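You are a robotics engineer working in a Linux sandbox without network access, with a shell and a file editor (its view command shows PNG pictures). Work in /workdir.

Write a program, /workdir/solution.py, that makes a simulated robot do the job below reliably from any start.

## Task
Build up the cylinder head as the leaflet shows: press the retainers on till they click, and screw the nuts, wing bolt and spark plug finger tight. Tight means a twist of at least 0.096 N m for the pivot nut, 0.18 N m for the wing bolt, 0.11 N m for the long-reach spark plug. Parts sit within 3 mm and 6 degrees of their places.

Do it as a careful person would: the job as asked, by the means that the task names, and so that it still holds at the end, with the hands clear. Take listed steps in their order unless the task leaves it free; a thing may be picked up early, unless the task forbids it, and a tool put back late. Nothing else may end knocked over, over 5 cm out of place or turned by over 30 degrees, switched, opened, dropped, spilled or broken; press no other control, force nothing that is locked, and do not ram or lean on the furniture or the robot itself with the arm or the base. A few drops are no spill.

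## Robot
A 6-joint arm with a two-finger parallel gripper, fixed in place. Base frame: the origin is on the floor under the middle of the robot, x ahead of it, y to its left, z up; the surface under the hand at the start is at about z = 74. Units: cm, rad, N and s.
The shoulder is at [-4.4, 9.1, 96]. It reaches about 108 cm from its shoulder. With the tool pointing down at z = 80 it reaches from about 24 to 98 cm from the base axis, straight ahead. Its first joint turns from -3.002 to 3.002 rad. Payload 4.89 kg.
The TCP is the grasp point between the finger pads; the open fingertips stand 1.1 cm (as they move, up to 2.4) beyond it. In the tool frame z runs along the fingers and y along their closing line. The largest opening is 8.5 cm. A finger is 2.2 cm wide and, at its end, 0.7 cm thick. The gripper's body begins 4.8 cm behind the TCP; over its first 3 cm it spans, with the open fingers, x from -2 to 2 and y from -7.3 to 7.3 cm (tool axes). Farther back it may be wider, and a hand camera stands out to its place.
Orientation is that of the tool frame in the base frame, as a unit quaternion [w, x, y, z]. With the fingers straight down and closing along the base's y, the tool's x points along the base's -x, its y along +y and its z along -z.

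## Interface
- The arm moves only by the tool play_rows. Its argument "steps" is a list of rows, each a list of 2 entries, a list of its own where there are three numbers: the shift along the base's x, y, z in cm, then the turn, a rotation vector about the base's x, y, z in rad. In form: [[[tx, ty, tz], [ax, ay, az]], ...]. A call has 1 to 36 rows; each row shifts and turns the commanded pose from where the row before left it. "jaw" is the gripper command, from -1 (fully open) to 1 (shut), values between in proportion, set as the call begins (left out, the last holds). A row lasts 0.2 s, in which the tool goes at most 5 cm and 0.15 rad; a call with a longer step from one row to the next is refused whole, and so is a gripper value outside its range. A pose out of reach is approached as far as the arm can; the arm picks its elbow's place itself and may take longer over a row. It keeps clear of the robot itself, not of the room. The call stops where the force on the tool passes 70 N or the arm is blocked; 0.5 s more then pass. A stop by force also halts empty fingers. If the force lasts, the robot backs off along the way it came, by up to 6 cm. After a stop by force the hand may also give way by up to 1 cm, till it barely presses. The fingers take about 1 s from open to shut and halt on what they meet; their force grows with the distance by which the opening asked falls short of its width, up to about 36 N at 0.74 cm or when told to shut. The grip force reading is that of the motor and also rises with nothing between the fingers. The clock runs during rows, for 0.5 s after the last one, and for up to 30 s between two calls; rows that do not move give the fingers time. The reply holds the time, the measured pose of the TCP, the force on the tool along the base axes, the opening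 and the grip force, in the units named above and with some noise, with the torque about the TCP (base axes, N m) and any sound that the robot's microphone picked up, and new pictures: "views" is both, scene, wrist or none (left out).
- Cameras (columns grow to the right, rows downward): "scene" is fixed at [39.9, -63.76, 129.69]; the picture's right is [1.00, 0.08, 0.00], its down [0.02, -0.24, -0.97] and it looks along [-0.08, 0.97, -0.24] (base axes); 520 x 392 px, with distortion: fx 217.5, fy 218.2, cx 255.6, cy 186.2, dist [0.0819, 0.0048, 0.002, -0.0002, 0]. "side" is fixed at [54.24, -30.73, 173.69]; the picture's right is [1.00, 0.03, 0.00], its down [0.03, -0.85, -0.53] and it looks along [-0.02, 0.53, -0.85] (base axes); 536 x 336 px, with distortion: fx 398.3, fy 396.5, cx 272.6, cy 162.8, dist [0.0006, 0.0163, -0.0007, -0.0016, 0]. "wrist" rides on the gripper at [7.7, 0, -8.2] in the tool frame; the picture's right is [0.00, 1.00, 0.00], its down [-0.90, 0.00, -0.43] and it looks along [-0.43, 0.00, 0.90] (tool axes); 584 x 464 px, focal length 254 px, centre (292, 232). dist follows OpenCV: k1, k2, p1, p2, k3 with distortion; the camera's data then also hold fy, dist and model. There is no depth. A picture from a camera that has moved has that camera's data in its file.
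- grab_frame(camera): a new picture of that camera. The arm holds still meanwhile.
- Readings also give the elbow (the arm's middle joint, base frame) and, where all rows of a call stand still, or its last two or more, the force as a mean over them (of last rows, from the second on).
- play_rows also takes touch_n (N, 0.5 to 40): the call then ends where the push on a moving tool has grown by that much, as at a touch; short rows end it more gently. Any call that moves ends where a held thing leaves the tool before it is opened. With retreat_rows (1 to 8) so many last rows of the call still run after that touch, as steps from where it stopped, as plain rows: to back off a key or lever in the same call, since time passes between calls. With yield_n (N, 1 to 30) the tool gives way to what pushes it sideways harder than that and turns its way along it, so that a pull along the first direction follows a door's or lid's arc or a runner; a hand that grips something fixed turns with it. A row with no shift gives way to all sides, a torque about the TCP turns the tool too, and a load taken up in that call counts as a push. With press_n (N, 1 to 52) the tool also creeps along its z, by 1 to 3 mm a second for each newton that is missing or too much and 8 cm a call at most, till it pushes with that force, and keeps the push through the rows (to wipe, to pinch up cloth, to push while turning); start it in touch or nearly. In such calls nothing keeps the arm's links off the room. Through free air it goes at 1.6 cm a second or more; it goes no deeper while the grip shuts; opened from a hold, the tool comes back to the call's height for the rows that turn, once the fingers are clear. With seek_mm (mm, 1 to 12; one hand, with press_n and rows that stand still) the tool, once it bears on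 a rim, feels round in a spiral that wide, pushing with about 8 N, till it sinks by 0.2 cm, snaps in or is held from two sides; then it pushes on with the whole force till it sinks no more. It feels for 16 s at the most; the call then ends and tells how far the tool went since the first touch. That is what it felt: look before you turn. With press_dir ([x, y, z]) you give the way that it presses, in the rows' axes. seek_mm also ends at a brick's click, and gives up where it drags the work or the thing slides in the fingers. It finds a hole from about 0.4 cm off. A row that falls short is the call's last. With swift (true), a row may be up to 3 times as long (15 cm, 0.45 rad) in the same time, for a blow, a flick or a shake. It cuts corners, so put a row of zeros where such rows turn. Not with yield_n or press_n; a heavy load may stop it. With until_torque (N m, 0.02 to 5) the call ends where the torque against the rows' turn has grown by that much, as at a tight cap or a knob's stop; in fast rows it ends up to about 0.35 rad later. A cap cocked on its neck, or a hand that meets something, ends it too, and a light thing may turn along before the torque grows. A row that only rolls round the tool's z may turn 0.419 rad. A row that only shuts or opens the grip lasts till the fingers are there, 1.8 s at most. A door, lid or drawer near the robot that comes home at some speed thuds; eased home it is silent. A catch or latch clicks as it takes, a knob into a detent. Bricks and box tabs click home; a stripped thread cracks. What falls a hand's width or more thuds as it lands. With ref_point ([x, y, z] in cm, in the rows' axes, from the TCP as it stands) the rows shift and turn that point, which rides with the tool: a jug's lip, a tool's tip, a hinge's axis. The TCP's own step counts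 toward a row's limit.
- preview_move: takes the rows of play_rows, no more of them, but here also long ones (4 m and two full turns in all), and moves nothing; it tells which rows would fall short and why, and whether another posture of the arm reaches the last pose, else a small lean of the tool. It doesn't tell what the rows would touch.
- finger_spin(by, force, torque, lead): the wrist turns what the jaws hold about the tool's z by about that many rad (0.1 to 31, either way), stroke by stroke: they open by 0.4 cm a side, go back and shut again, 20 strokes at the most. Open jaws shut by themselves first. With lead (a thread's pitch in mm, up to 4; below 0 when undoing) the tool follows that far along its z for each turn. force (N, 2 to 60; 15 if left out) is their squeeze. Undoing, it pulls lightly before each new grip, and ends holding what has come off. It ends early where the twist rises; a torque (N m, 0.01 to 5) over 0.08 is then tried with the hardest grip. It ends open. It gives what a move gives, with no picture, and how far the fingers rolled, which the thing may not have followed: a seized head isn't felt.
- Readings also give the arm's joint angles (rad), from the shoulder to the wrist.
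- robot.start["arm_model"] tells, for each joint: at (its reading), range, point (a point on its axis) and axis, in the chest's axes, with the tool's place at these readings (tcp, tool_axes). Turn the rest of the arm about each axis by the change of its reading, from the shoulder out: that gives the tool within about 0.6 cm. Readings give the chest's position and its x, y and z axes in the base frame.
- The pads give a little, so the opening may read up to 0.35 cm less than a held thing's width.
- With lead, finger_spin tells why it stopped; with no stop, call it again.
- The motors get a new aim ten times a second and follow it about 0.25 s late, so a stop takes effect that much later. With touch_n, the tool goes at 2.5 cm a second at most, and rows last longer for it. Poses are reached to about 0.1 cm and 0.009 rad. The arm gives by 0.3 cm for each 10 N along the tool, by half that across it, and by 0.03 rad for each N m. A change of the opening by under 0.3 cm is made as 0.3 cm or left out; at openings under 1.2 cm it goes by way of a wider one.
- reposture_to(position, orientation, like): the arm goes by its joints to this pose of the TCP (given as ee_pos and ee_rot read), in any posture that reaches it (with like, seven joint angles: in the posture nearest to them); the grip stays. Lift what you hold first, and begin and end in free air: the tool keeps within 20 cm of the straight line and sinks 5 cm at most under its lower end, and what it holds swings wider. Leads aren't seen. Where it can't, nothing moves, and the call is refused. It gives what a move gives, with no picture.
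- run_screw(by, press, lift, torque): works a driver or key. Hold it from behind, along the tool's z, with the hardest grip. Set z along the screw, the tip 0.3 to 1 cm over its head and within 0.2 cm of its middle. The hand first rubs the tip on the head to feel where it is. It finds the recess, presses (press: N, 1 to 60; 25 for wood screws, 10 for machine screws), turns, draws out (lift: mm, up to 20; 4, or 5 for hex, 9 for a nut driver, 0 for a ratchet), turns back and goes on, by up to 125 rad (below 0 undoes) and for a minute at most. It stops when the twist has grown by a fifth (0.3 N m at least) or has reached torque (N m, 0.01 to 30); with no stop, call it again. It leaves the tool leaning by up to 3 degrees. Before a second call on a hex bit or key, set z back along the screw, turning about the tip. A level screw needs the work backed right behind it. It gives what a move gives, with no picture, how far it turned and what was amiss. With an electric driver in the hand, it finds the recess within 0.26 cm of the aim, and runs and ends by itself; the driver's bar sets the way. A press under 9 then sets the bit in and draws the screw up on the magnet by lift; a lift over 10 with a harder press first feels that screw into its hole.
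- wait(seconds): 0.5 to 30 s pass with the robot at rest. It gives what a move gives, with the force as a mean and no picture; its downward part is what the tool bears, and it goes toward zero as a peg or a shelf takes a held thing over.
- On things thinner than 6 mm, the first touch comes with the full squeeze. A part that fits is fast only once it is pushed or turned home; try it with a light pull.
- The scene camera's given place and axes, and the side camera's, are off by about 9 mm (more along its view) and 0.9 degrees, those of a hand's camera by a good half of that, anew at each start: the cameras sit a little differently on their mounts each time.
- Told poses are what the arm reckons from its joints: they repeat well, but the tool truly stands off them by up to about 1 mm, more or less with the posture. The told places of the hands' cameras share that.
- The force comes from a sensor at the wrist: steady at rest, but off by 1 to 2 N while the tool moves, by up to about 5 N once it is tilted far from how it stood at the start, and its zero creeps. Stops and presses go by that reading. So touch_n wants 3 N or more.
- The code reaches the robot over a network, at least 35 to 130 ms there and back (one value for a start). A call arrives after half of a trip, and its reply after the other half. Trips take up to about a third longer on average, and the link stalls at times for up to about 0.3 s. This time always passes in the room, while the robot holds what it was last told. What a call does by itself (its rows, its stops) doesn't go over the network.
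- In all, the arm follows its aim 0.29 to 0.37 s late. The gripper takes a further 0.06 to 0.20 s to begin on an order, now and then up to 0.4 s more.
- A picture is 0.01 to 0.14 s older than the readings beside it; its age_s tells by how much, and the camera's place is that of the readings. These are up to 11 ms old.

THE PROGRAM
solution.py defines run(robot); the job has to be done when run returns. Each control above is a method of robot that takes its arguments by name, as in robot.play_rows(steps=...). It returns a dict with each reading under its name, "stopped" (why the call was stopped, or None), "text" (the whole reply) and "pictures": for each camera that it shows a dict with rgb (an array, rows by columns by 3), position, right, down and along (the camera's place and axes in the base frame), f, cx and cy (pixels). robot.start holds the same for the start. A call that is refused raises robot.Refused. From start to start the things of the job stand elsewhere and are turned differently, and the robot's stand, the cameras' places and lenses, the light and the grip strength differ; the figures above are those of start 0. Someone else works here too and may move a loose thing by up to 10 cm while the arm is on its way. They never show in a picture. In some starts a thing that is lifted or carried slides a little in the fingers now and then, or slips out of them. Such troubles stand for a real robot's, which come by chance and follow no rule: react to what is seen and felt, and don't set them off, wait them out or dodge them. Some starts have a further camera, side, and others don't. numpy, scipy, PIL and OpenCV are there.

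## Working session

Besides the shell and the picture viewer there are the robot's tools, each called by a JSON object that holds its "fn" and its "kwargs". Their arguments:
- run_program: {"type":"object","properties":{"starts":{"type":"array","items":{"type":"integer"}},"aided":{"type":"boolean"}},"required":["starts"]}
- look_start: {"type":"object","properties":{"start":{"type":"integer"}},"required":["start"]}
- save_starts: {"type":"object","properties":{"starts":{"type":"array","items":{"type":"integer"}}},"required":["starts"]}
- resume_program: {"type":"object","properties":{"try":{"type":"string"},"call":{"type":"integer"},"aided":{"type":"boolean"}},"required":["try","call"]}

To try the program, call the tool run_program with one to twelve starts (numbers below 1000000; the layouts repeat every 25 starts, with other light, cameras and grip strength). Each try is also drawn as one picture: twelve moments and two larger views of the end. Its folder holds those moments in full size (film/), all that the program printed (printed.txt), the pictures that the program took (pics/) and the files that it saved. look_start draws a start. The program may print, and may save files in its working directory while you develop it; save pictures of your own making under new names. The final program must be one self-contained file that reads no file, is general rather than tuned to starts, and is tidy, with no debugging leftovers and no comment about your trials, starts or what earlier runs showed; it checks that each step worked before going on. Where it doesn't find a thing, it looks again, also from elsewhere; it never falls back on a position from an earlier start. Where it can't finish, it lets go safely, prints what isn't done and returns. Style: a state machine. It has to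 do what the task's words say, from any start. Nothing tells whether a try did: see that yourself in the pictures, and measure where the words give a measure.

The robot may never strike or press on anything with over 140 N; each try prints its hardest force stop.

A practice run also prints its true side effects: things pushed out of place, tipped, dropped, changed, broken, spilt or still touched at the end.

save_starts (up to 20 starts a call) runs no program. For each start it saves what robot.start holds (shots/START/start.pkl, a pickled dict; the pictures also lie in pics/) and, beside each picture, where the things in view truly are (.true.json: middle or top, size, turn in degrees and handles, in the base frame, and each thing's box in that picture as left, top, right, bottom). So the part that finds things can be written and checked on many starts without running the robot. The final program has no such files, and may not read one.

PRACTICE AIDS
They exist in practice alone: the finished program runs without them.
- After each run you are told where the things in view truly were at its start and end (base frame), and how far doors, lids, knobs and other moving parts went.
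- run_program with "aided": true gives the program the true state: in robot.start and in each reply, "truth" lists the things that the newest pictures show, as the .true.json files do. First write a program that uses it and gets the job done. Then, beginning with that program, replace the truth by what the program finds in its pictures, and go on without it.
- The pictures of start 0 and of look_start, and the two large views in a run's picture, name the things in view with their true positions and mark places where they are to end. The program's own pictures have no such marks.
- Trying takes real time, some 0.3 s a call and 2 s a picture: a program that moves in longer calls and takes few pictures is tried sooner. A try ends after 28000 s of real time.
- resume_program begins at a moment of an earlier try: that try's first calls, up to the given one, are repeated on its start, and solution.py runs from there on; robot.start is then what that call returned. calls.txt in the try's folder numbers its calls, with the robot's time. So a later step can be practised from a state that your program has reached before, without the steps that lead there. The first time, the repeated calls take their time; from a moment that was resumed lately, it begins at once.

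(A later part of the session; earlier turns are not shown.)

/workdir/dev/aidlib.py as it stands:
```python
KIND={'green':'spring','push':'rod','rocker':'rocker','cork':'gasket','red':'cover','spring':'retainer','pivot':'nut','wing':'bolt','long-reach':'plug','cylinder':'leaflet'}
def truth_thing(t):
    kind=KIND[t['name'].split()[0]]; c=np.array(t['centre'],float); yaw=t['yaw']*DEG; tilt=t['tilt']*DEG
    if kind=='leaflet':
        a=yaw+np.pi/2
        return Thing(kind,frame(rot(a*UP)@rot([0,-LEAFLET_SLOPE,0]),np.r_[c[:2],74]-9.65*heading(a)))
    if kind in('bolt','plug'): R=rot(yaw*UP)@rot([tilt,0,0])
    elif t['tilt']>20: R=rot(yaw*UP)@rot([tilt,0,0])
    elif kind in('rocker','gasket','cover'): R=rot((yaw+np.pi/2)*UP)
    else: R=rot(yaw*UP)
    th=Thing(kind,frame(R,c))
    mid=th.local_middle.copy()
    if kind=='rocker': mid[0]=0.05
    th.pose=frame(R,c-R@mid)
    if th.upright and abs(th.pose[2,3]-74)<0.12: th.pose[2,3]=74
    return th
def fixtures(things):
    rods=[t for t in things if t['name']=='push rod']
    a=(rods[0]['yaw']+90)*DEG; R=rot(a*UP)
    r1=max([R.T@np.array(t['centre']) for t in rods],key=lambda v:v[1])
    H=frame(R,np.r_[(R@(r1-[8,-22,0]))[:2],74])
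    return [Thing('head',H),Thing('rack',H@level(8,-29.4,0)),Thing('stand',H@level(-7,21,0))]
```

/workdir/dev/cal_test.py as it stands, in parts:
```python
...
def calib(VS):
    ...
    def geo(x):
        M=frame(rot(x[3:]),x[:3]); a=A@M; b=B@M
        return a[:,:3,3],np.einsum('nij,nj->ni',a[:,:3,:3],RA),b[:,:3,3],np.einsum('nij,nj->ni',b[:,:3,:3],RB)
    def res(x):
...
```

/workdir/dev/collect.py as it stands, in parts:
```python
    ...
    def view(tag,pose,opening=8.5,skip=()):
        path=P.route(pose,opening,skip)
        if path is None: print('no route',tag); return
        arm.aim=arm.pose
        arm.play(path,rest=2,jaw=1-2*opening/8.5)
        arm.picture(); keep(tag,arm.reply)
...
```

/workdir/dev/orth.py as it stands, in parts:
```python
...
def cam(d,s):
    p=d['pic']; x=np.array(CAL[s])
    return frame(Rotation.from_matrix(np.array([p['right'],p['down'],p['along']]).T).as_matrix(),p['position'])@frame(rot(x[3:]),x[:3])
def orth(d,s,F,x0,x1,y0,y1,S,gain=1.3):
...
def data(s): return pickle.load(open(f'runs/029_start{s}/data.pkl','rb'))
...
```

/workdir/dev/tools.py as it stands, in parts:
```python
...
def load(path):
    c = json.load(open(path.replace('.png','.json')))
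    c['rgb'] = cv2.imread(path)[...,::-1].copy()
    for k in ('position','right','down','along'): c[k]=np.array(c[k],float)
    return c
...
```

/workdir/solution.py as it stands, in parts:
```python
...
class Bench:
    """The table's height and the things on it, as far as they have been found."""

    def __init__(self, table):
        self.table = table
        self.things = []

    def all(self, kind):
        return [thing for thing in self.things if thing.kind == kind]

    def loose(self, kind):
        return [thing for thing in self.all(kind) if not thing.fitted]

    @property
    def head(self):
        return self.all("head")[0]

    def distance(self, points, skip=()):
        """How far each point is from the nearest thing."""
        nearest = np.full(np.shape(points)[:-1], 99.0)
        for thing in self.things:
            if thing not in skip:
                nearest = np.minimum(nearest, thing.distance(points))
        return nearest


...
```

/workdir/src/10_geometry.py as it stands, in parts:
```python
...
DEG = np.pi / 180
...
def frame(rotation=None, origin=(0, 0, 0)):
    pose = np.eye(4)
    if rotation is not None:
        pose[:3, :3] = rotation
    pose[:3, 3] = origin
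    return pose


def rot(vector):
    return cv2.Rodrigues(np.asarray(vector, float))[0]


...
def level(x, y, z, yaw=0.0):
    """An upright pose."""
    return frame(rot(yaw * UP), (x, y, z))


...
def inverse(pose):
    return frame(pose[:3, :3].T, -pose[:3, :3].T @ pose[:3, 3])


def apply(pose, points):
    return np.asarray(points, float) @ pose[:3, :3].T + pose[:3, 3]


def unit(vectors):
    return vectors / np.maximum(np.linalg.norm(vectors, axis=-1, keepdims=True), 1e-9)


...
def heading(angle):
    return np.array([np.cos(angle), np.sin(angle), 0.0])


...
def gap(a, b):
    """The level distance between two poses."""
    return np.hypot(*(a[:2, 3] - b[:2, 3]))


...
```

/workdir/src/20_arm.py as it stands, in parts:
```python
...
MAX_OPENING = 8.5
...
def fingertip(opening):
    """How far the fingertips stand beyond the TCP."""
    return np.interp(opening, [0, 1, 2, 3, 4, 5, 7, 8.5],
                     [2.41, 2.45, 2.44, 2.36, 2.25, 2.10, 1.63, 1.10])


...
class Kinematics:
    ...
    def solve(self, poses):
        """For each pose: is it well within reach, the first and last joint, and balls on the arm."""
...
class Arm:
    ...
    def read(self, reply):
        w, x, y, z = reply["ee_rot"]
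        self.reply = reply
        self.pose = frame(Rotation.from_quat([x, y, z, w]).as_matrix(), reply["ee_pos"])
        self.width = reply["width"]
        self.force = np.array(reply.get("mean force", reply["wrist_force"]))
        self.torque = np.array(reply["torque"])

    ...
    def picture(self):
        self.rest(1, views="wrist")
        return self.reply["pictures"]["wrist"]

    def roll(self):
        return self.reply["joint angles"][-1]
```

View /tmp/a.png

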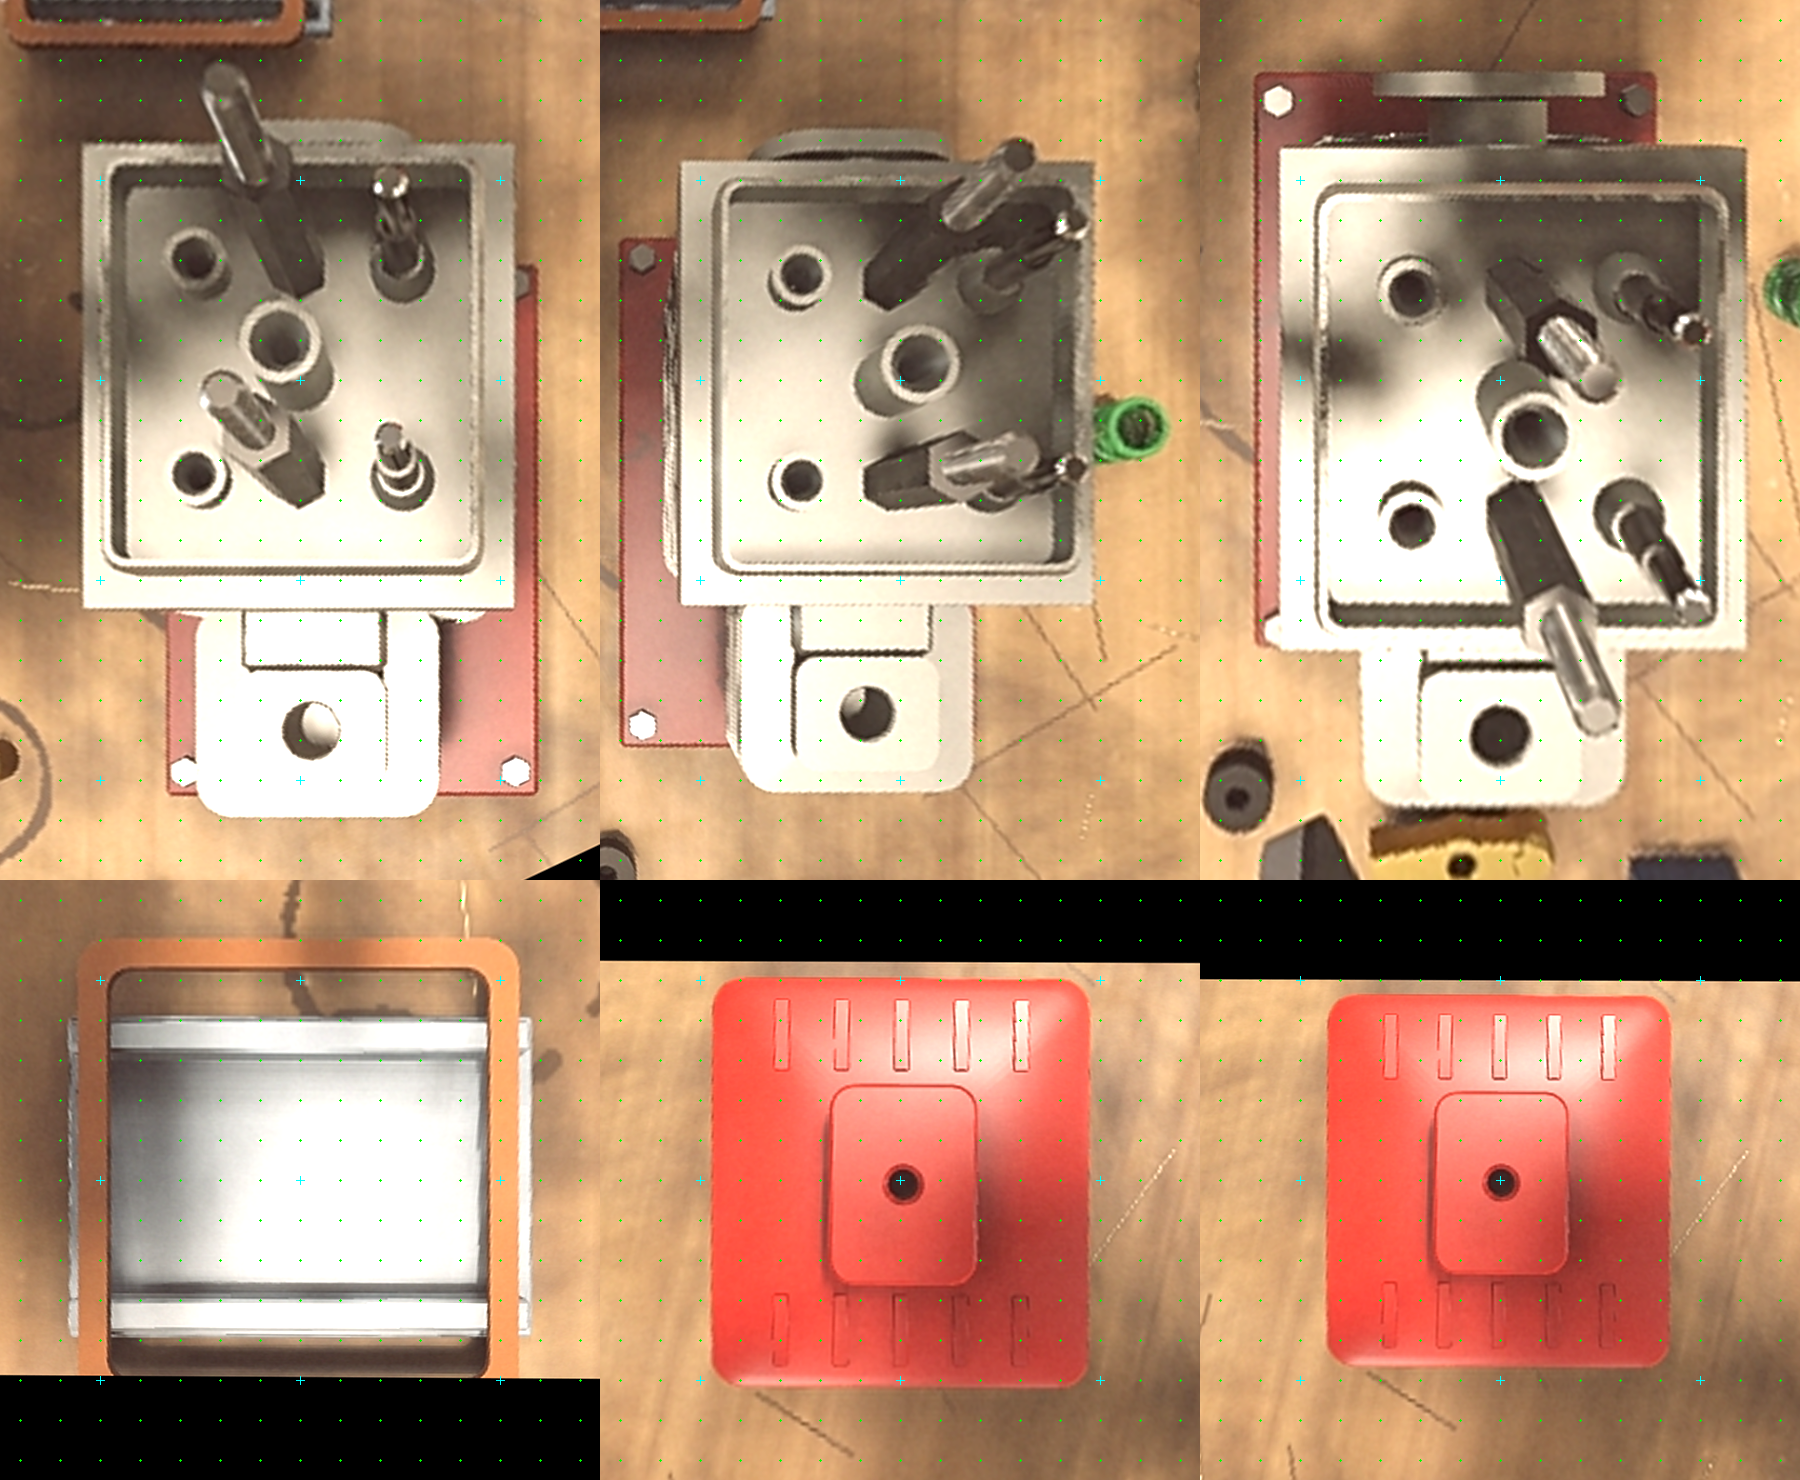

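```bash
cd /workdir; cp src/30_bench.py dev/old_bench.py; cat > src/30_bench.py <<'E'
# ---------------------------------------------------------------------------------------------
# Shapes
# ---------------------------------------------------------------------------------------------


class Solid:
    """A convex body between two level outlines. The camera looks for its edges unless it is
    'plain'; a 'mark' is only a line on another body."""

    def __init__(self, bottom, top, z0, z1, role="body"):
        self.low = np.c_[bottom, np.full(len(bottom), z0)]
        self.high = np.c_[top, np.full(len(top), z1)]
        self.role = role
        self.round = False

    def moved(self, pose):
        self.low, self.high = apply(pose, self.low), apply(pose, self.high)
        return self

    def faces(self):
        """The normals of the sides, the bottom and the top, and a point on each."""
        sides = unit(np.cross(np.roll(self.low, -1, 0) - self.low, self.high - self.low))
        up = unit(np.cross(self.low, np.roll(self.low, -1, 0)).sum(0))
        return np.vstack([sides, -up, up]), np.vstack([self.low, self.low[0], self.high[0]])

    def edges(self, spacing):
        """Rows of a point on an edge, the edge's direction and the normals of its two faces."""
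        *sides, down, up = self.faces()[0]
        lines = []
        for k, side in enumerate(sides):
            following = (k + 1) % len(sides)
            lines.append((self.high[k], self.high[following], side, up))
            if self.role == "body":
                lines.append((self.low[k], self.low[following], side, down))
                lines.append((self.low[k], self.high[k], sides[k - 1], side))
        rows = []
        for a, b, first, second in lines:
            count = int(np.linalg.norm(b - a) / spacing + 0.7)
            rows += [(a + (b - a) * (k + 0.5) / count, unit(b - a), first, second) for k in range(count)]
        return rows


def polygon(width, sides):
    """The outline of a regular polygon, by its width across the flats."""
    angles = (np.arange(sides) + 0.5) * 2 * np.pi / sides
    return width / 2 / np.cos(np.pi / sides) * np.c_[np.cos(angles), np.sin(angles)]


def oblong(half_x, half_y, corner=0.0):
    """The outline of a rectangle with rounded corners."""
    steps = np.linspace(0, np.pi / 2, 4) if corner else [0.0]
    return np.array([np.array([sx * (half_x - corner), sy * (half_y - corner)])
                     + corner * heading(k * np.pi / 2 + step)[:2]
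                     for k, (sx, sy) in enumerate([(1, 1), (-1, 1), (-1, -1), (1, -1)]) for step in steps])


def prism(outline, z0, z1, at=(0, 0), role="body"):
    outline = np.add(outline, at)
    return Solid(outline, outline, z0, z1, role)


def drum(width, z0, z1, at=(0, 0), top=None, role="body"):
    sides = 20 if width > 1 else 16
    solid = Solid(polygon(width, sides) + at, polygon(top or width, sides) + at, z0, z1, role)
    solid.round = True
    return solid


def mark(outline, z, at=(0, 0)):
    return prism(outline, z - 0.01, z, at, "mark")


def hole(width, z, at=(0, 0)):
    return mark(polygon(width, 12 if width > 0.7 else 8), z, at)


class Shape:
    """Solids joined to one thing, with points along the edges that a camera can see of it."""

    def __init__(self, solids, spacing=0.25):
        self.bodies = [solid for solid in solids if solid.role != "mark"]
        faces = [solid.faces() for solid in self.bodies]
        self.normals = np.vstack([normals for normals, _ in faces])
        self.offsets = np.concatenate([(normals * points).sum(1) for normals, points in faces])
        self.firsts = np.cumsum([0] + [len(normals) for normals, _ in faces[:-1]])
        self.corners = [np.vstack([solid.low, solid.high]) for solid in self.bodies]
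        low = np.array([corners.min(0) for corners in self.corners])
        high = np.array([corners.max(0) for corners in self.corners])
        self.centres, self.halves = (low + high) / 2, (high - low) / 2
        self.round = np.array([solid.round for solid in self.bodies])
        self.middle = (low.min(0) + high.max(0)) / 2
        self.radius = np.linalg.norm(np.vstack(self.corners) - self.middle, axis=1).max()
        edges, marks = [np.array([row for solid in solids if solid.role == role
                                  for row in solid.edges(spacing)]).reshape(-1, 4, 3)
                        for role in ("body", "mark")]
        point, _, first, second = edges.transpose(1, 0, 2)
        buried = sum(self.contains(point + 0.02 * way) for way in (first + second, first - second, second - first))
        self.edges = np.vstack([edges[buried % 2 == 0], marks])
        self.on_body = np.arange(len(self.edges)) < len(self.edges) - len(marks)

    def contains(self, points):
        heights = points @ self.normals.T - self.offsets
        return (np.maximum.reduceat(heights, self.firsts, 1) < 0).any(1)

    def hides(self, points, eye):
        """Whether the shape stands between each point and the eye."""
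        near = points @ self.normals.T - self.offsets + 0.02
        far = eye @ self.normals.T - self.offsets + 0.02
        share = near / np.where(near == far, 1e-9, near - far)
        enter = np.where(near > 0, np.where(far > 0, 2, share), 0)
        leave = np.where(far > 0, share, 1)
        return (np.maximum.reduceat(enter, self.firsts, 1) < np.minimum.reduceat(leave, self.firsts, 1)).any(1)

    def outline(self, eye):
        """Which edge points show from the eye: creases, and the contours of round faces."""
        point, _, first, second = self.edges.transpose(1, 0, 2)
        a, b = ((eye - point) * first).sum(1) > 0, ((eye - point) * second).sum(1) > 0
        shown = np.flatnonzero(np.where((first * second).sum(1) > 0.8, a != b, a | b))
        return shown[~self.hides(point[shown], eye)]

    def distance(self, points):
        """How far each point is from the boxes and drums round the bodies; negative inside."""
        offset = np.abs(points[..., None, :] - self.centres)
        excess = offset - self.halves
        radial = np.hypot(offset[..., 0], offset[..., 1]) - self.halves[:, 0]
        excess[..., 0] = np.where(self.round, radial, excess[..., 0])
        excess[..., 1] = np.where(self.round, -99, excess[..., 1])
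        return (np.linalg.norm(np.maximum(excess, 0), axis=-1) + np.minimum(excess.max(-1), 0)).min(-1)


# ---------------------------------------------------------------------------------------------
# What stands on the bench
# ---------------------------------------------------------------------------------------------

# The head's frame has its origin on the table under the centre post, x toward the valves and the
# plug hole toward -y. A part's frame has its origin at the end that goes on first and its z upward
# when fitted; a rocker's x points to its tapered end.
SIDES = (-2.6, 2.6)
VALVE_X, SOCKET_X = 2.6, -2.4
PLUG_HOLE = (0.0, -9.0)
STUD_TOP = 16.0
RACK_HOLES = {"rod": [(0, 7.4), (0, 2.9)], "bolt": [(0, -2.05)], "plug": [(0, -7.3)]}
LEAFLET_SLOPE = 54 * DEG
WING = np.array([(0.4, 8.35), (1.15, 8.35), (1.8, 9.0), (1.8, 9.7), (1.1, 9.7), (0.4, 9.15)])
ON_EDGE = frame(rot([np.pi / 2, 0, 0]))

SHAPES = {
    "spring": Shape([drum(2.3, 0, 2.4), hole(1.7, 2.4)]),
    "retainer": Shape([drum(2.4, 0, 1.1), hole(0.8, 1.1)]),
    "nut": Shape([prism(polygon(1.7, 6), 0, 1.15), hole(0.85, 1.2)]),
    "rod": Shape([drum(0.6, 0, 10.4)], 0.32),
    "rocker": Shape([drum(1.85, 0, 1.4), drum(1.4, 0, 1.4, (-2.4, 0)), hole(0.9, 1.4),
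                     prism([(-2.4, -0.7), (0, -0.75), (0, 0.75), (-2.4, 0.7)], 0, 1.4),
                     prism([(0, -0.8), (3.25, -0.4), (3.25, 0.4), (0, 0.8)], 0, 1.4)]),
    "gasket": Shape([prism(oblong(0.35, 5.75), 0, 0.3, (x, 0), "plain") for x in (-5, 5)]
                    + [prism(oblong(5.35, 0.35), 0, 0.3, (0, y), "plain") for y in (-5.4, 5.4)]
                    + [mark(oblong(5.35, 5.75, 0.8), 0.3), mark(oblong(4.65, 5.05, 0.5), 0.3)], 0.5),
    "cover": Shape([Solid(oblong(5.3, 5.7, 0.9), oblong(4.7, 5.1, 0.8), 0, 6.6),
                    prism(oblong(1.68, 2.3, 0.5), 6.6, 8.1), hole(0.75, 8.1)], 0.35),
    "bolt": Shape([drum(0.6, 0, 7.95), drum(1.8, 7.95, 8.2), drum(1.08, 8.2, 9.1)]
                  + [prism(WING, -0.2, 0.2).moved(level(0, 0, 0, yaw) @ ON_EDGE) for yaw in (0, np.pi)]),
    "plug": Shape([drum(1.4, 0, 1.9), drum(1.85, 1.9, 2.85), prism(polygon(2.1, 6), 2.85, 4.05),
                   drum(1.25, 4.05, 7.2, top=1.05), drum(0.5, 7.2, 8.1)]),
    "head": Shape([prism(oblong(6.9, 9.85), 0, 0.6, (0, -2.15)),
                   prism(oblong(5.1, 5.5, 1), 0.6, 9, role="plain"),
                   prism(oblong(5.4, 5.8), 9, 10), drum(1.7, 10, 12), hole(1.15, 12),
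                   mark(oblong(4.6, 5, 0.5), 10.8), mark(oblong(4.35, 4.75, 0.3), 10.8),
                   prism(oblong(3.2, 3.2), 0.6, 6, (0, -8.2), "plain"),
                   prism(oblong(1.9, 2.9), 6, 8.45, (0, -7.9), "plain"), hole(1.5, 8.45, PLUG_HOLE),
                   prism(oblong(3, 1.5), 2.5, 8.5, (0, 6.5), "plain")]
                  + [drum(1.1, 0.6, 1.2, (x, y), role="plain") for x in (-6.1, 6.1) for y in (-11.15, 6.8)]
                  + [solid for y in SIDES for solid in (
                      drum(1.3, 10, 10.5, (SOCKET_X, y)), hole(0.8, 10.5, (SOCKET_X, y)),
                      drum(1.4, 10, 13.6, (0, y), role="plain"), drum(0.8, 13.6, STUD_TOP, (0, y)),
                      drum(0.6, 10, 13.45, (VALVE_X, y)))], 0.3),
    "rack": Shape([prism(oblong(1.6, 9.9), 0, 3), hole(0.75, 3, (0, -2.05)), hole(1.55, 3, (0, -7.3))], 0.4),
    "stand": Shape([prism(oblong(5.75, 4), 0, 0.4)] + [prism(oblong(5.75, 0.4), 0.4, 1.4, (0, y)) for y in (-3.6, 3.6)], 0.5),
    "leaflet": Shape([prism(oblong(16.4, 21), -25, 0, (16.4, 0), "plain"), mark(oblong(16.4, 21), 0.01, (16.4, 0))], 1.0),
}
SHAFTS = ("rod", "bolt", "plug")


class Thing:
    def __init__(self, kind, pose, shape=None):
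        self.kind, self.pose = kind, pose
        self.shape = shape or SHAPES[kind]
        self.fitted = False

    @property
    def middle(self):
        return apply(self.pose, self.shape.middle)

    @property
    def upright(self):
        return self.pose[2, 2] > 0.95

    def points(self):
        """Points all over the thing's bodies, in its own frame."""
        return np.vstack([np.linspace(solid.low, solid.high, int(np.ptp(corners[:, 2]) / 1.5) + 2)
                          [:, ::4 if solid.round else 1].reshape(-1, 3)
                          for solid, corners in zip(self.shape.bodies, self.shape.corners)])

    def distance(self, points):
        return self.shape.distance(apply(inverse(self.pose), points))

    def hides(self, points, eye):
        back = inverse(self.pose)
        return self.shape.hides(apply(back, points), apply(back, eye))


class Bench:
    """The table's height and the things on it, as far as they have been found."""

    def __init__(self, table):
        self.table = table
        self.things = []

    def all(self, kind):
        return [thing for thing in self.things if thing.kind == kind]

    def loose(self, kind):
        return [thing for thing in self.all(kind) if not thing.fitted]

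    @property
    def head(self):
        return self.all("head")[0]

    def distance(self, points, skip=(), limit=9.0):
        """How far each point is from the nearest thing, up to a limit."""
        nearest = np.full(np.shape(points)[:-1], limit)
        for thing in self.things:
            if thing not in skip:
                close = np.linalg.norm(points - thing.middle, axis=-1) < thing.shape.radius + limit
                nearest[close] = np.minimum(nearest[close], thing.distance(points[close]))
        return nearest


E
cat > src/50_vision.py <<'E'
# ---------------------------------------------------------------------------------------------
# Seeing
# ---------------------------------------------------------------------------------------------

# Brightness and two colour differences; the latter count for more, as shadows leave them alone.
OPPONENT = np.array([[1 / 3, 1 / 3, 1 / 3], [1.0, -1.0, 0.0], [0.35, 0.35, -0.7]], np.float32)


def gripper(opening):
    """The gripper's shape in the tool frame, for what it hides from the camera."""
    tip, half = fingertip(opening), opening / 2
    spread = 0.9 * opening / MAX_OPENING

    def strip(depth, y0, y1):
        return oblong(depth, (y1 - y0) / 2) + (0, (y0 + y1) / 2)

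    solids = [prism(oblong(3.4, 4.6, 2), -9, -4.8, role="plain")]
    for yaw in (0, np.pi):
        finger = [Solid(strip(1.15, half, half + 1.9), strip(1.15, half, half + 0.9), tip - 4, tip, "plain"),
                  Solid(strip(2.1, 0, 7 + spread), strip(2.0, half, half + 3.3), -7.5, tip - 3.9, "plain")]
        solids += [solid.moved(level(0, 0, 0, yaw)) for solid in finger]
    return Shape(solids)


def sample(image, pixels):
    """The image's values at any array of pixel positions."""
    flat = np.asarray(pixels, np.float32).reshape(-1, 2)
    padded = np.vstack([flat, np.zeros((-len(flat) % 512 + 512, 2), np.float32)]).reshape(-1, 512, 2)
    values = cv2.remap(image, padded, None, cv2.INTER_LINEAR)
    return values.reshape(-1, *image.shape[2:])[:len(flat)].reshape(*np.shape(pixels)[:-1], *image.shape[2:])


def edge_field(colour, noise):
    """At each pixel the edge's direction, doubled, as a vector that is near 1 long on a clear edge."""
    gx, gy = (cv2.Sobel(colour, cv2.CV_32F, *order, scale=1 / 8) for order in ((1, 0), (0, 1)))
    xx, yy, xy = (gx * gx).sum(2), (gy * gy).sum(2), (gx * gy).sum(2)
    return np.dstack([xx - yy, 2 * xy]) / (xx + yy + noise ** 2)[..., None]


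def doubled(normals):
    return np.stack([normals[..., 0] ** 2 - normals[..., 1] ** 2, 2 * normals[..., 0] * normals[..., 1]], -1)


class Camera:
    """How the wrist camera sits: as told, and how far it truly stands off that."""

    def __init__(self):
        self.offset = np.zeros(6)
        self.mounts = []

    def correction(self, offset=None):
        offset = self.offset if offset is None else offset
        return frame(rot(offset[3:]), offset[:3])

    @property
    def mount(self):
        mean = np.mean(self.mounts, 0)
        return frame(Rotation.from_matrix(mean[:3, :3]).as_matrix(), mean[:3, 3])


class View:
    """A picture of the wrist camera."""

    def __init__(self, camera, picture, tool, opening):
        axes = np.array([picture["right"], picture["down"], picture["along"]]).T
        self.camera = camera
        self.told = frame(Rotation.from_matrix(axes).as_matrix(), picture["position"])
        camera.mounts.append(inverse(tool) @ self.told)
        self.tool = self.told @ inverse(camera.mount)
        self.gripper = Thing("gripper", self.tool, gripper(opening))
        self.rgb = np.ascontiguousarray(picture["rgb"], np.uint8)
        self.size = np.array(self.rgb.shape[1::-1])
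        self.focal, self.centre = picture["f"], np.array([picture["cx"], picture["cy"]]) - 0.5
        self.colour = cv2.GaussianBlur(cv2.transform(self.rgb.astype(np.float32), OPPONENT), (0, 0), 0.8)
        slope = np.linalg.norm(np.diff(self.colour[:self.size[1] // 2], axis=1), axis=2)
        self.noise = np.float32(2.5 * np.median(slope))
        self.field = edge_field(self.colour, self.noise)

    @property
    def pose(self):
        return self.told @ self.camera.correction()

    def project(self, points, pose=None):
        local = apply(inverse(self.pose if pose is None else pose), points)
        return self.centre + self.focal * local[..., :2] / np.maximum(local[..., 2:], 0.5)

    def inside(self, pixels, margin=4):
        return ((pixels > margin) & (pixels < self.size - margin)).all(-1)

    def open_area(self, things=(), margin=5):
        """1 at the pixels that neither the gripper nor one of the things covers."""
        area = np.ones(self.rgb.shape[:2], np.uint8)
        for thing in [self.gripper, *things]:
            for corners in thing.shape.corners:
                hull = cv2.convexHull(self.project(apply(thing.pose, corners)).astype(np.int32))
                cv2.fillConvexPoly(area, hull, 0)
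        return cv2.erode(area, np.ones((margin, margin), np.uint8))

    def features(self):
        """Rays to the picture's distinct spots, and their descriptors."""
        sift = cv2.SIFT_create(1200, contrastThreshold=0.008, enable_precise_upscale=True)
        spots, descriptors = sift.detectAndCompute(cv2.cvtColor(self.rgb, cv2.COLOR_RGB2GRAY),
                                                   self.open_area(margin=21))
        pixels = np.array([spot.pt for spot in spots]).reshape(-1, 2)
        return unit(np.c_[(pixels - self.centre) / self.focal, np.ones(len(pixels))]), descriptors


class Outline:
    """The edge points of a thing that one view should show, with their normals in the picture."""

    def __init__(self, thing, view, others):
        eye = view.pose[:3, 3]
        shown = thing.shape.outline(apply(inverse(thing.pose), eye))
        points = apply(thing.pose, thing.shape.edges[shown, 0])
        pixels = view.project(points)
        along = view.project(points + 0.01 * thing.shape.edges[shown, 1] @ thing.pose[:3, :3].T) - pixels
        length = np.linalg.norm(along, axis=1)
        keep = view.inside(pixels) & (length > 0.003 * view.focal / np.linalg.norm(points - eye, axis=1))
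        sight = unit(eye - thing.middle)
        for other in [view.gripper, *others]:
            aside = np.linalg.norm(np.cross(other.middle - thing.middle, sight))
            if keep.any() and aside < other.shape.radius + thing.shape.radius:
                keep[keep] = ~other.hides(points[keep], eye)
        self.view, self.index = view, shown[keep]
        self.share = keep.mean() if len(keep) else 0.0
        self.points = thing.shape.edges[self.index, 0]
        self.normals = unit(along[keep])[:, ::-1] * (1, -1)

    def agreement(self, poses):
        """For each pose of the thing, how well each point lies on an edge of its direction."""
        points = self.points @ poses[:, :3, :3].transpose(0, 2, 1) + poses[:, None, :3, 3]
        return (sample(self.view.field, self.view.project(points)) * doubled(self.normals)).sum(-1)

    def nearest_edges(self, pose, reach):
        """For each point the place along its normal where the picture has an edge, and its weight."""
        pixels = self.view.project(apply(pose, self.points))
        steps = np.arange(-reach - 1, reach + 1.01, 0.5)
        across = pixels[:, None] + steps[:, None] * self.normals[:, None]
        sideways = (self.normals[:, ::-1] * (1, -1))[:, None]
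        profile = sum(sample(self.view.colour, across + k * sideways) for k in (-1, 0, 1)) / 3
        slope = np.linalg.norm(profile[:, 2:] - profile[:, :-2], axis=2)
        middle = slope[:, 1:-1]
        peaks = np.where((middle >= slope[:, :-2]) & (middle >= slope[:, 2:]), middle, 0)
        merit = peaks / (peaks + 2 * self.view.noise) * np.exp(-0.5 * (steps[2:-2] / reach) ** 2)
        best, rows = merit.argmax(1), np.arange(len(pixels))
        before, peak, after = (slope[rows, best + k] for k in range(3))
        offset = steps[best + 2] + 0.25 * (before - after) / np.minimum(before - 2 * peak + after, -1e-6)
        strength = peaks[rows, best] ** 2
        return ((pixels * self.normals).sum(1) + np.where(strength > 0, offset, 0),
                strength / (strength + (2 * self.view.noise) ** 2))


class Doubt:
    """How far a pose may be off: spreads along and about three axes through a pivot."""

    def __init__(self, pose, pivot, shift, turn, axes=np.eye(3)):
        self.pose, self.pivot = pose, pivot
        self.shifts, self.turns = axes * np.asarray(shift, float), axes * np.asarray(turn, float)

    def poses(self, amounts):
        """The poses that are off by so many spreads, six numbers to a row."""
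        turn = Rotation.from_rotvec(amounts[:, 3:] @ self.turns.T).as_matrix()
        poses = np.tile(np.eye(4), (len(amounts), 1, 1))
        poses[:, :3, :3] = turn @ self.pose[:3, :3]
        poses[:, :3, 3] = self.pivot + turn @ (self.pose[:3, 3] - self.pivot) + amounts[:, :3] @ self.shifts.T
        return poses


def outlines(thing, views, others):
    found = [Outline(thing, view, others) for view in views]
    return [outline for outline in found if len(outline.points) >= 8]


def likeness(thing, views, others):
    """How well the views show the thing's edges where it stands: 0 by chance, 1 at best."""
    values = [outline.agreement(thing.pose[None])[0] for outline in outlines(thing, views, others)]
    return float(np.concatenate(values).mean()) if values else 0.0


def fit(thing, views, others, doubt, tries=400):
    """Moves the thing, within the doubt, to where its edges lie on those of the pictures."""
    amounts, scatter = np.zeros(6), 1.0
    random = np.random.default_rng(0)
    for _ in range(3 if tries else 0):
        thing.pose = doubt.poses(amounts[None])[0]
        seen = outlines(thing, views, others)
        if not seen:
            return
        trials = amounts + np.vstack([np.zeros(6), scatter * random.normal(size=(tries, 6))])
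        merit = np.hstack([outline.agreement(doubt.poses(trials)) for outline in seen]).mean(1)
        amounts = trials[np.argmax(merit - 0.003 * (trials ** 2).sum(1))]
        scatter *= 0.4
    for reach in (3.0, 2.0, 1.5, 1.5):
        thing.pose = doubt.poses(amounts[None])[0]
        seen = outlines(thing, views, others)
        if not seen:
            return
        targets, weights = np.hstack([outline.nearest_edges(thing.pose, reach) for outline in seen])
        for _ in range(3):
            poses = doubt.poses(amounts + np.vstack([np.zeros(6), 0.01 * np.eye(6)]))
            places = np.hstack([(outline.view.project(outline.points @ poses[:, :3, :3].transpose(0, 2, 1)
                                                      + poses[:, None, :3, 3]) * outline.normals).sum(-1)
                                for outline in seen])
            error, slopes = targets - places[0], (places[1:] - places[0]) / 0.01
            weighted = slopes * weights / (1 + (error / (0.35 * reach)) ** 2)
            amounts = amounts + np.linalg.solve(weighted @ slopes.T + 4 * np.eye(6), weighted @ error - 4 * amounts)
    thing.pose = doubt.poses(amounts[None])[0]


def calibrate(camera, views):
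    """Finds how the camera truly sits from spots that several views share. Gives the table's height."""
    features = [view.features() for view in views]
    pairs = []
    for (a, (rays_a, keys_a)), (b, (rays_b, keys_b)) in itertools.combinations(zip(views, features), 2):
        if 4 < gap(a.told, b.told) < 45 and min(len(rays_a), len(rays_b)) > 2:
            pairs += [(a.told, rays_a[best.queryIdx], b.told, rays_b[best.trainIdx])
                      for best, second in cv2.BFMatcher().knnMatch(keys_a, keys_b, k=2)
                      if best.distance < 0.72 * second.distance]
    if len(pairs) < 40:
        return None
    told_a, rays_a, told_b, rays_b = map(np.array, zip(*pairs))

    def sights(offset):
        a, b = told_a @ camera.correction(offset), told_b @ camera.correction(offset)
        return (a[:, :3, 3], np.einsum("nij,nj->ni", a[:, :3, :3], rays_a),
                b[:, :3, 3], np.einsum("nij,nj->ni", b[:, :3, :3], rays_b))

    def misses(offset):
        eye_a, a, eye_b, b = sights(offset)
        across_a, across_b = np.cross(unit(eye_b - eye_a), a), np.cross(unit(eye_b - eye_a), b)
        miss = (across_a * b).sum(1) / np.sqrt((across_a ** 2 + across_b ** 2).sum(1) + 1e-6)
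        return np.r_[views[0].focal * miss, offset * np.repeat([0.6, 30], 3)]

    for scale in (4, 1.5, 0.5):
        camera.offset = least_squares(misses, camera.offset, loss="cauchy", f_scale=scale,
                                      x_scale=np.repeat([1, 0.02], 3)).x
    eye_a, a, eye_b, b = sights(camera.offset)
    normal = np.cross(a, b)
    good = (abs(misses(camera.offset)[:-6]) < 1) & (np.linalg.norm(normal, axis=1) > 0.15)
    ranges = (np.cross(eye_b - eye_a, b) * normal).sum(1)[good] / (normal ** 2).sum(1)[good]
    heights = eye_a[good, 2] + ranges * a[good, 2]
    if len(heights) < 20:
        return None
    support = np.exp(-((heights[:, None] - heights) / 0.25) ** 2).sum(1)
    return float(np.median(heights[abs(heights - heights[support.argmax()]) < 0.3]))


E
cat > dev/vlib.py <<'E'
import sys,pickle,glob,time,os; sys.path.insert(0,'dev')
for f in sorted(glob.glob('src/[1-5]*.py'))+['dev/aidlib.py']: exec(compile(open(f).read(),f,'exec'))
def load_run(path,tags=None):
    A=pickle.load(open(path+'/data.pkl','rb')); cam=Camera(); VS=[]
    for d in A['D']:
        if tags and d['tag'].split()[0] not in tags: continue
        v=View(cam,d['pic'],d['pose'],d['width']); v.tag=d['tag']; v.truth=d['truth']; v.target=d.get('target'); VS.append(v)
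    cf=path+'/cal.pkl'
    if os.path.exists(cf): cam.offset=pickle.load(open(cf,'rb'))
    else:
        z=calibrate(cam,[v for v in VS if v.tag in('start','over','survey','head')])
        cam.offset[:3]-=(z-74)*VS[0].told[2,:3]; pickle.dump(cam.offset,open(cf,'wb'))
    T={}
    for d in A['D']:
        if d['tag'].startswith(('above','pre')): break
        for t in d['truth']: T[(t['name'],tuple(t['centre']))]=t
    things=fixtures(T.values())+[truth_thing(t) for t in T.values() if t['name'].split()[0] in KIND]
    return cam,VS,things
def overlay(v,things,others=(),centre=None,R=60,S=4,gain=1.3):
    if centre is None: im=v.rgb; o=np.zeros(2)
    else:
        c=np.round(v.project(centre)); o=c-R
        im=cv2.getRectSubPix(v.rgb,(2*R+1,2*R+1),tuple(map(float,c)))
    im=np.clip(cv2.resize(im,None,fx=S,fy=S,interpolation=cv2.INTER_CUBIC)*gain,0,255).astype(np.uint8)
    for t in things:
        ol=Outline(t,v,[x for x in others if x is not t])
        for p in (v.project(apply(t.pose,ol.points))-o+.5)*S-.5:
            cv2.circle(im,(int(round(p[0])),int(round(p[1]))),1 if S>1.5 else 0,(0,255,255),-1)
    return im
def grid(ims,cols,out='/tmp/a.png'):
    h=max(i.shape[0] for i in ims); w=max(i.shape[1] for i in ims); rows=-(-len(ims)//cols)
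    S=np.zeros((rows*h,cols*w,3),np.uint8)
    for k,im in enumerate(ims): S[k//cols*h:k//cols*h+im.shape[0],k%cols*w:k%cols*w+im.shape[1]]=im
    cv2.imwrite(out,S[...,::-1])
def others(things,t): return [x for x in things if x is not t]
RUNS=sorted(glob.glob('runs/029_*'))
E
sed -i 's/mid=th.local_middle.copy()/mid=th.shape.middle.copy()/' dev/aidlib.py
cat > /tmp/t.py <<'E'
exec(open('dev/vlib.py').read())
t0=time.time()
cam,VS,TH=load_run('runs/029_start102'); print(time.time()-t0,cam.offset,[round(float(v.noise),1) for v in VS[::6]])
print({k:len(s.edges) for k,s in SHAPES.items()})
ims=[]
for v in [VS[12],[v for v in VS if v.tag=='head'][1],[v for v in VS if v.tag=='pre nut'][0],[v for v in VS if v.tag=='pre bolt'][0]]:
    im=overlay(v,TH,TH,S=1.6); m=cv2.resize(v.open_area(margin=1),im.shape[1::-1]); im[cv2.Canny(m*255,50,100)>0]=(255,0,255); ims.append(im)
grid(ims,2)
E
python /tmp/t.py
```

```text
4.5490522384643555 [-5.48855823e-01 -4.24353956e-01 -1.68758033e-01 -1.55588777e-03
 -5.03264299e-03  2.98387594e-04] [2.6, 2.4, 2.4, 2.7, 3.0, 2.0, 2.1, 2.3, 2.5]
{'spring': 304, 'retainer': 192, 'nut': 90, 'rod': 560, 'rocker': 268, 'gasket': 170, 'cover': 708, 'bolt': 794, 'plug': 806, 'head': 2194, 'rack': 288, 'stand': 268, 'leaflet': 150}
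```

View /tmp/a.png

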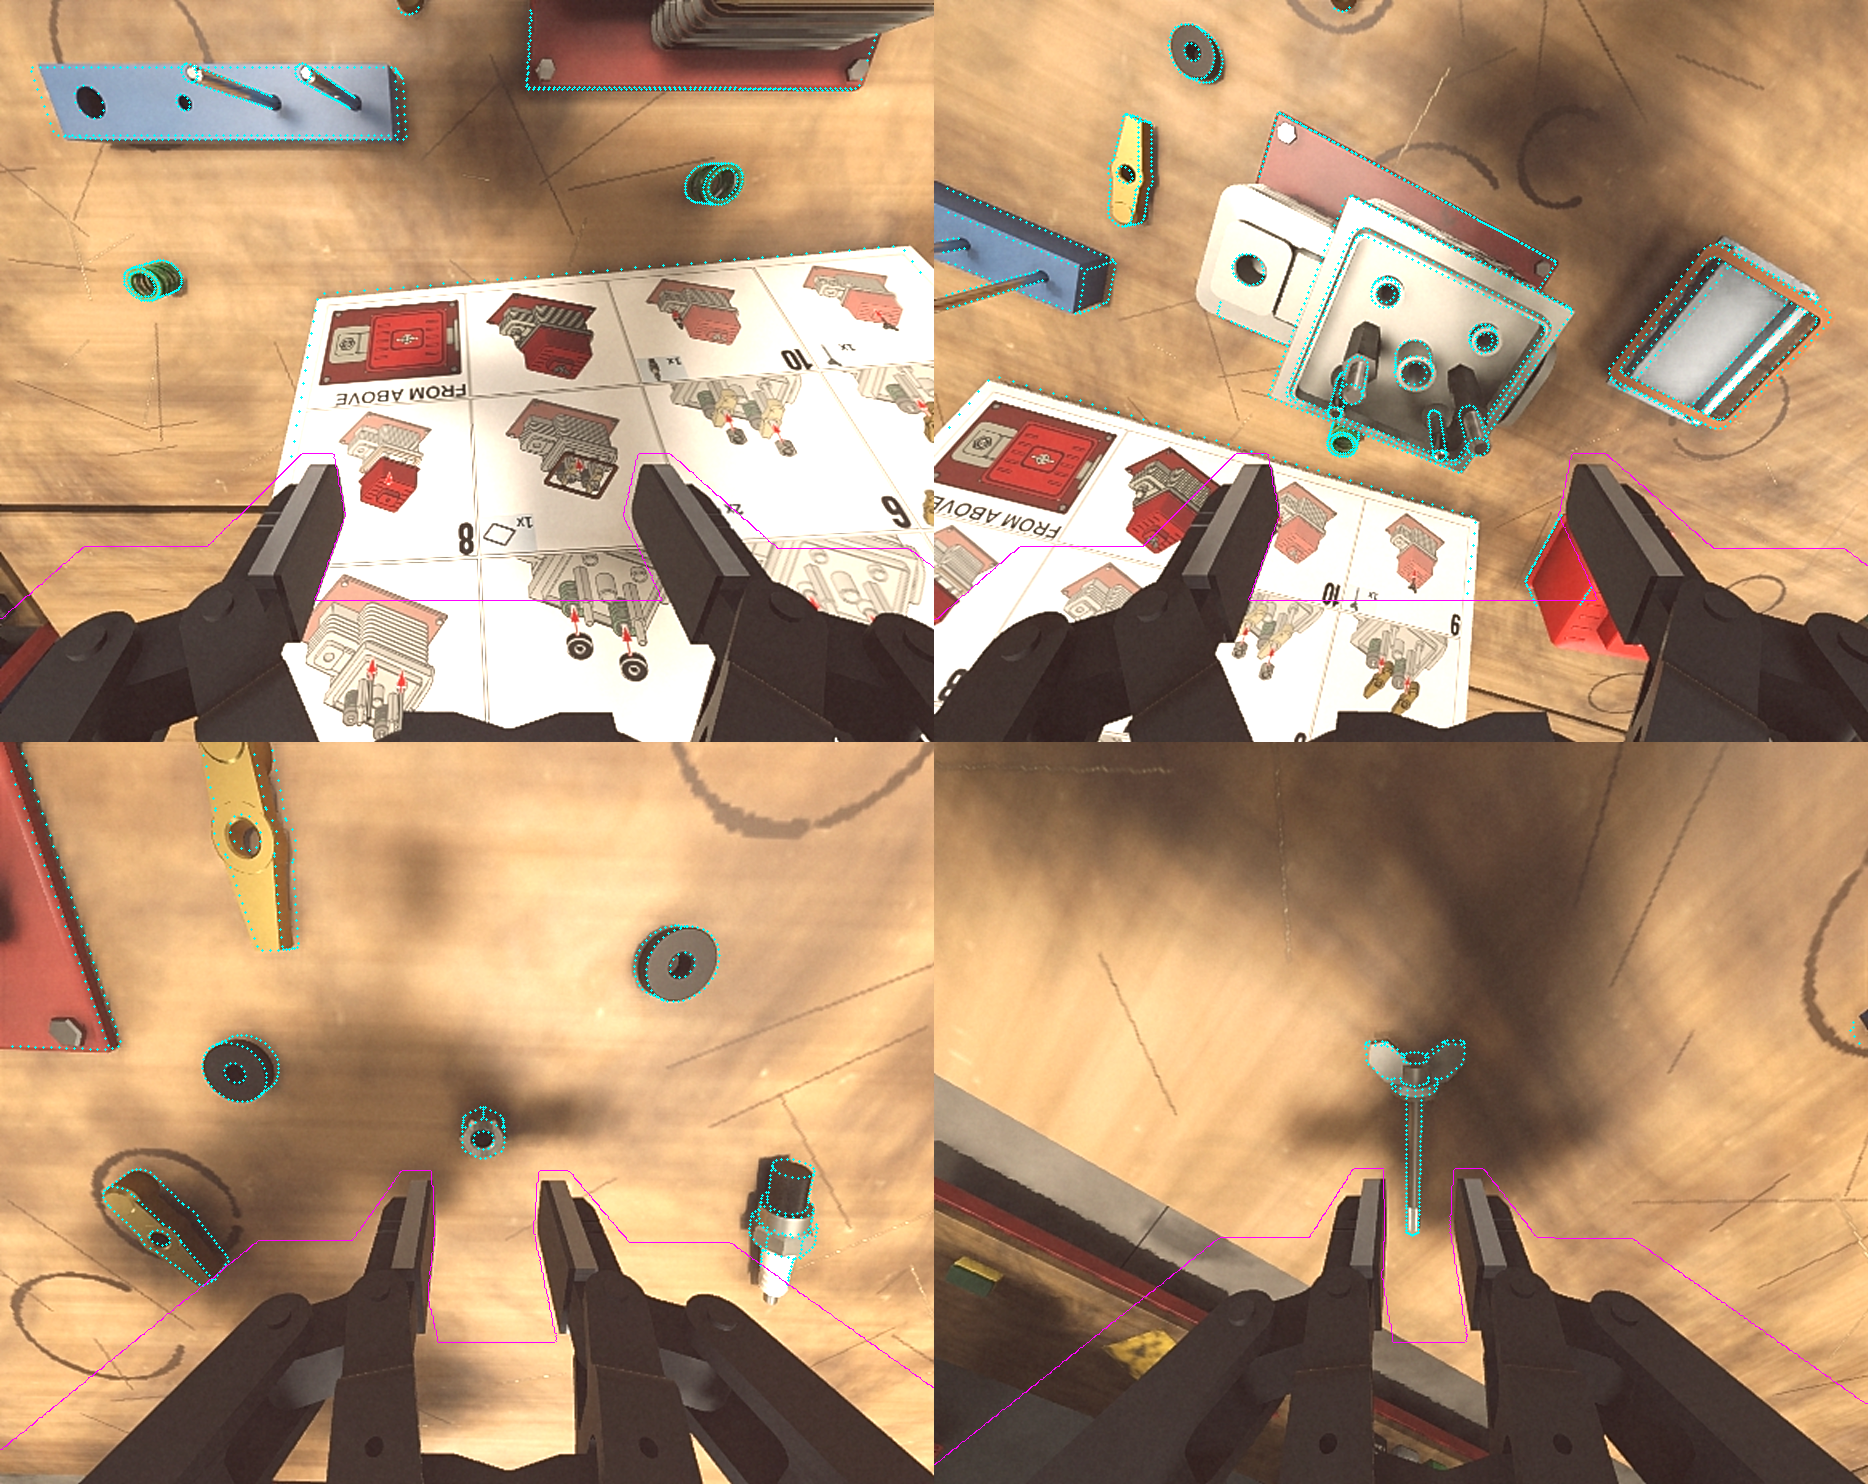

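```bash
cd /workdir; cat > /tmp/t.py <<'E'
exec(open('dev/vlib.py').read())
ims=[]
for r in (RUNS[1],RUNS[5],RUNS[6]):
  cam,VS,TH=load_run(r)
  for v,w in ((VS[12],8.5),([v for v in VS if v.tag=='pre nut'][0],3.3)):
    tip=fingertip(w)
    pad=Thing('x',v.tool,Shape([prism(oblong(1.1,0.35),tip-3.75,tip,(0,s*(w/2+0.35))) for s in (1,-1)],0.15))
    v.gripper=Thing('g',level(0,0,0),SHAPES['nut'])
    ims.append(overlay(v,[pad],centre=apply(v.tool,(0,w/2+.3,tip-1.8)),R=60,S=5,gain=2.0))
grid(ims,3)
E
python /tmp/t.py
```

```text
(no output)
```

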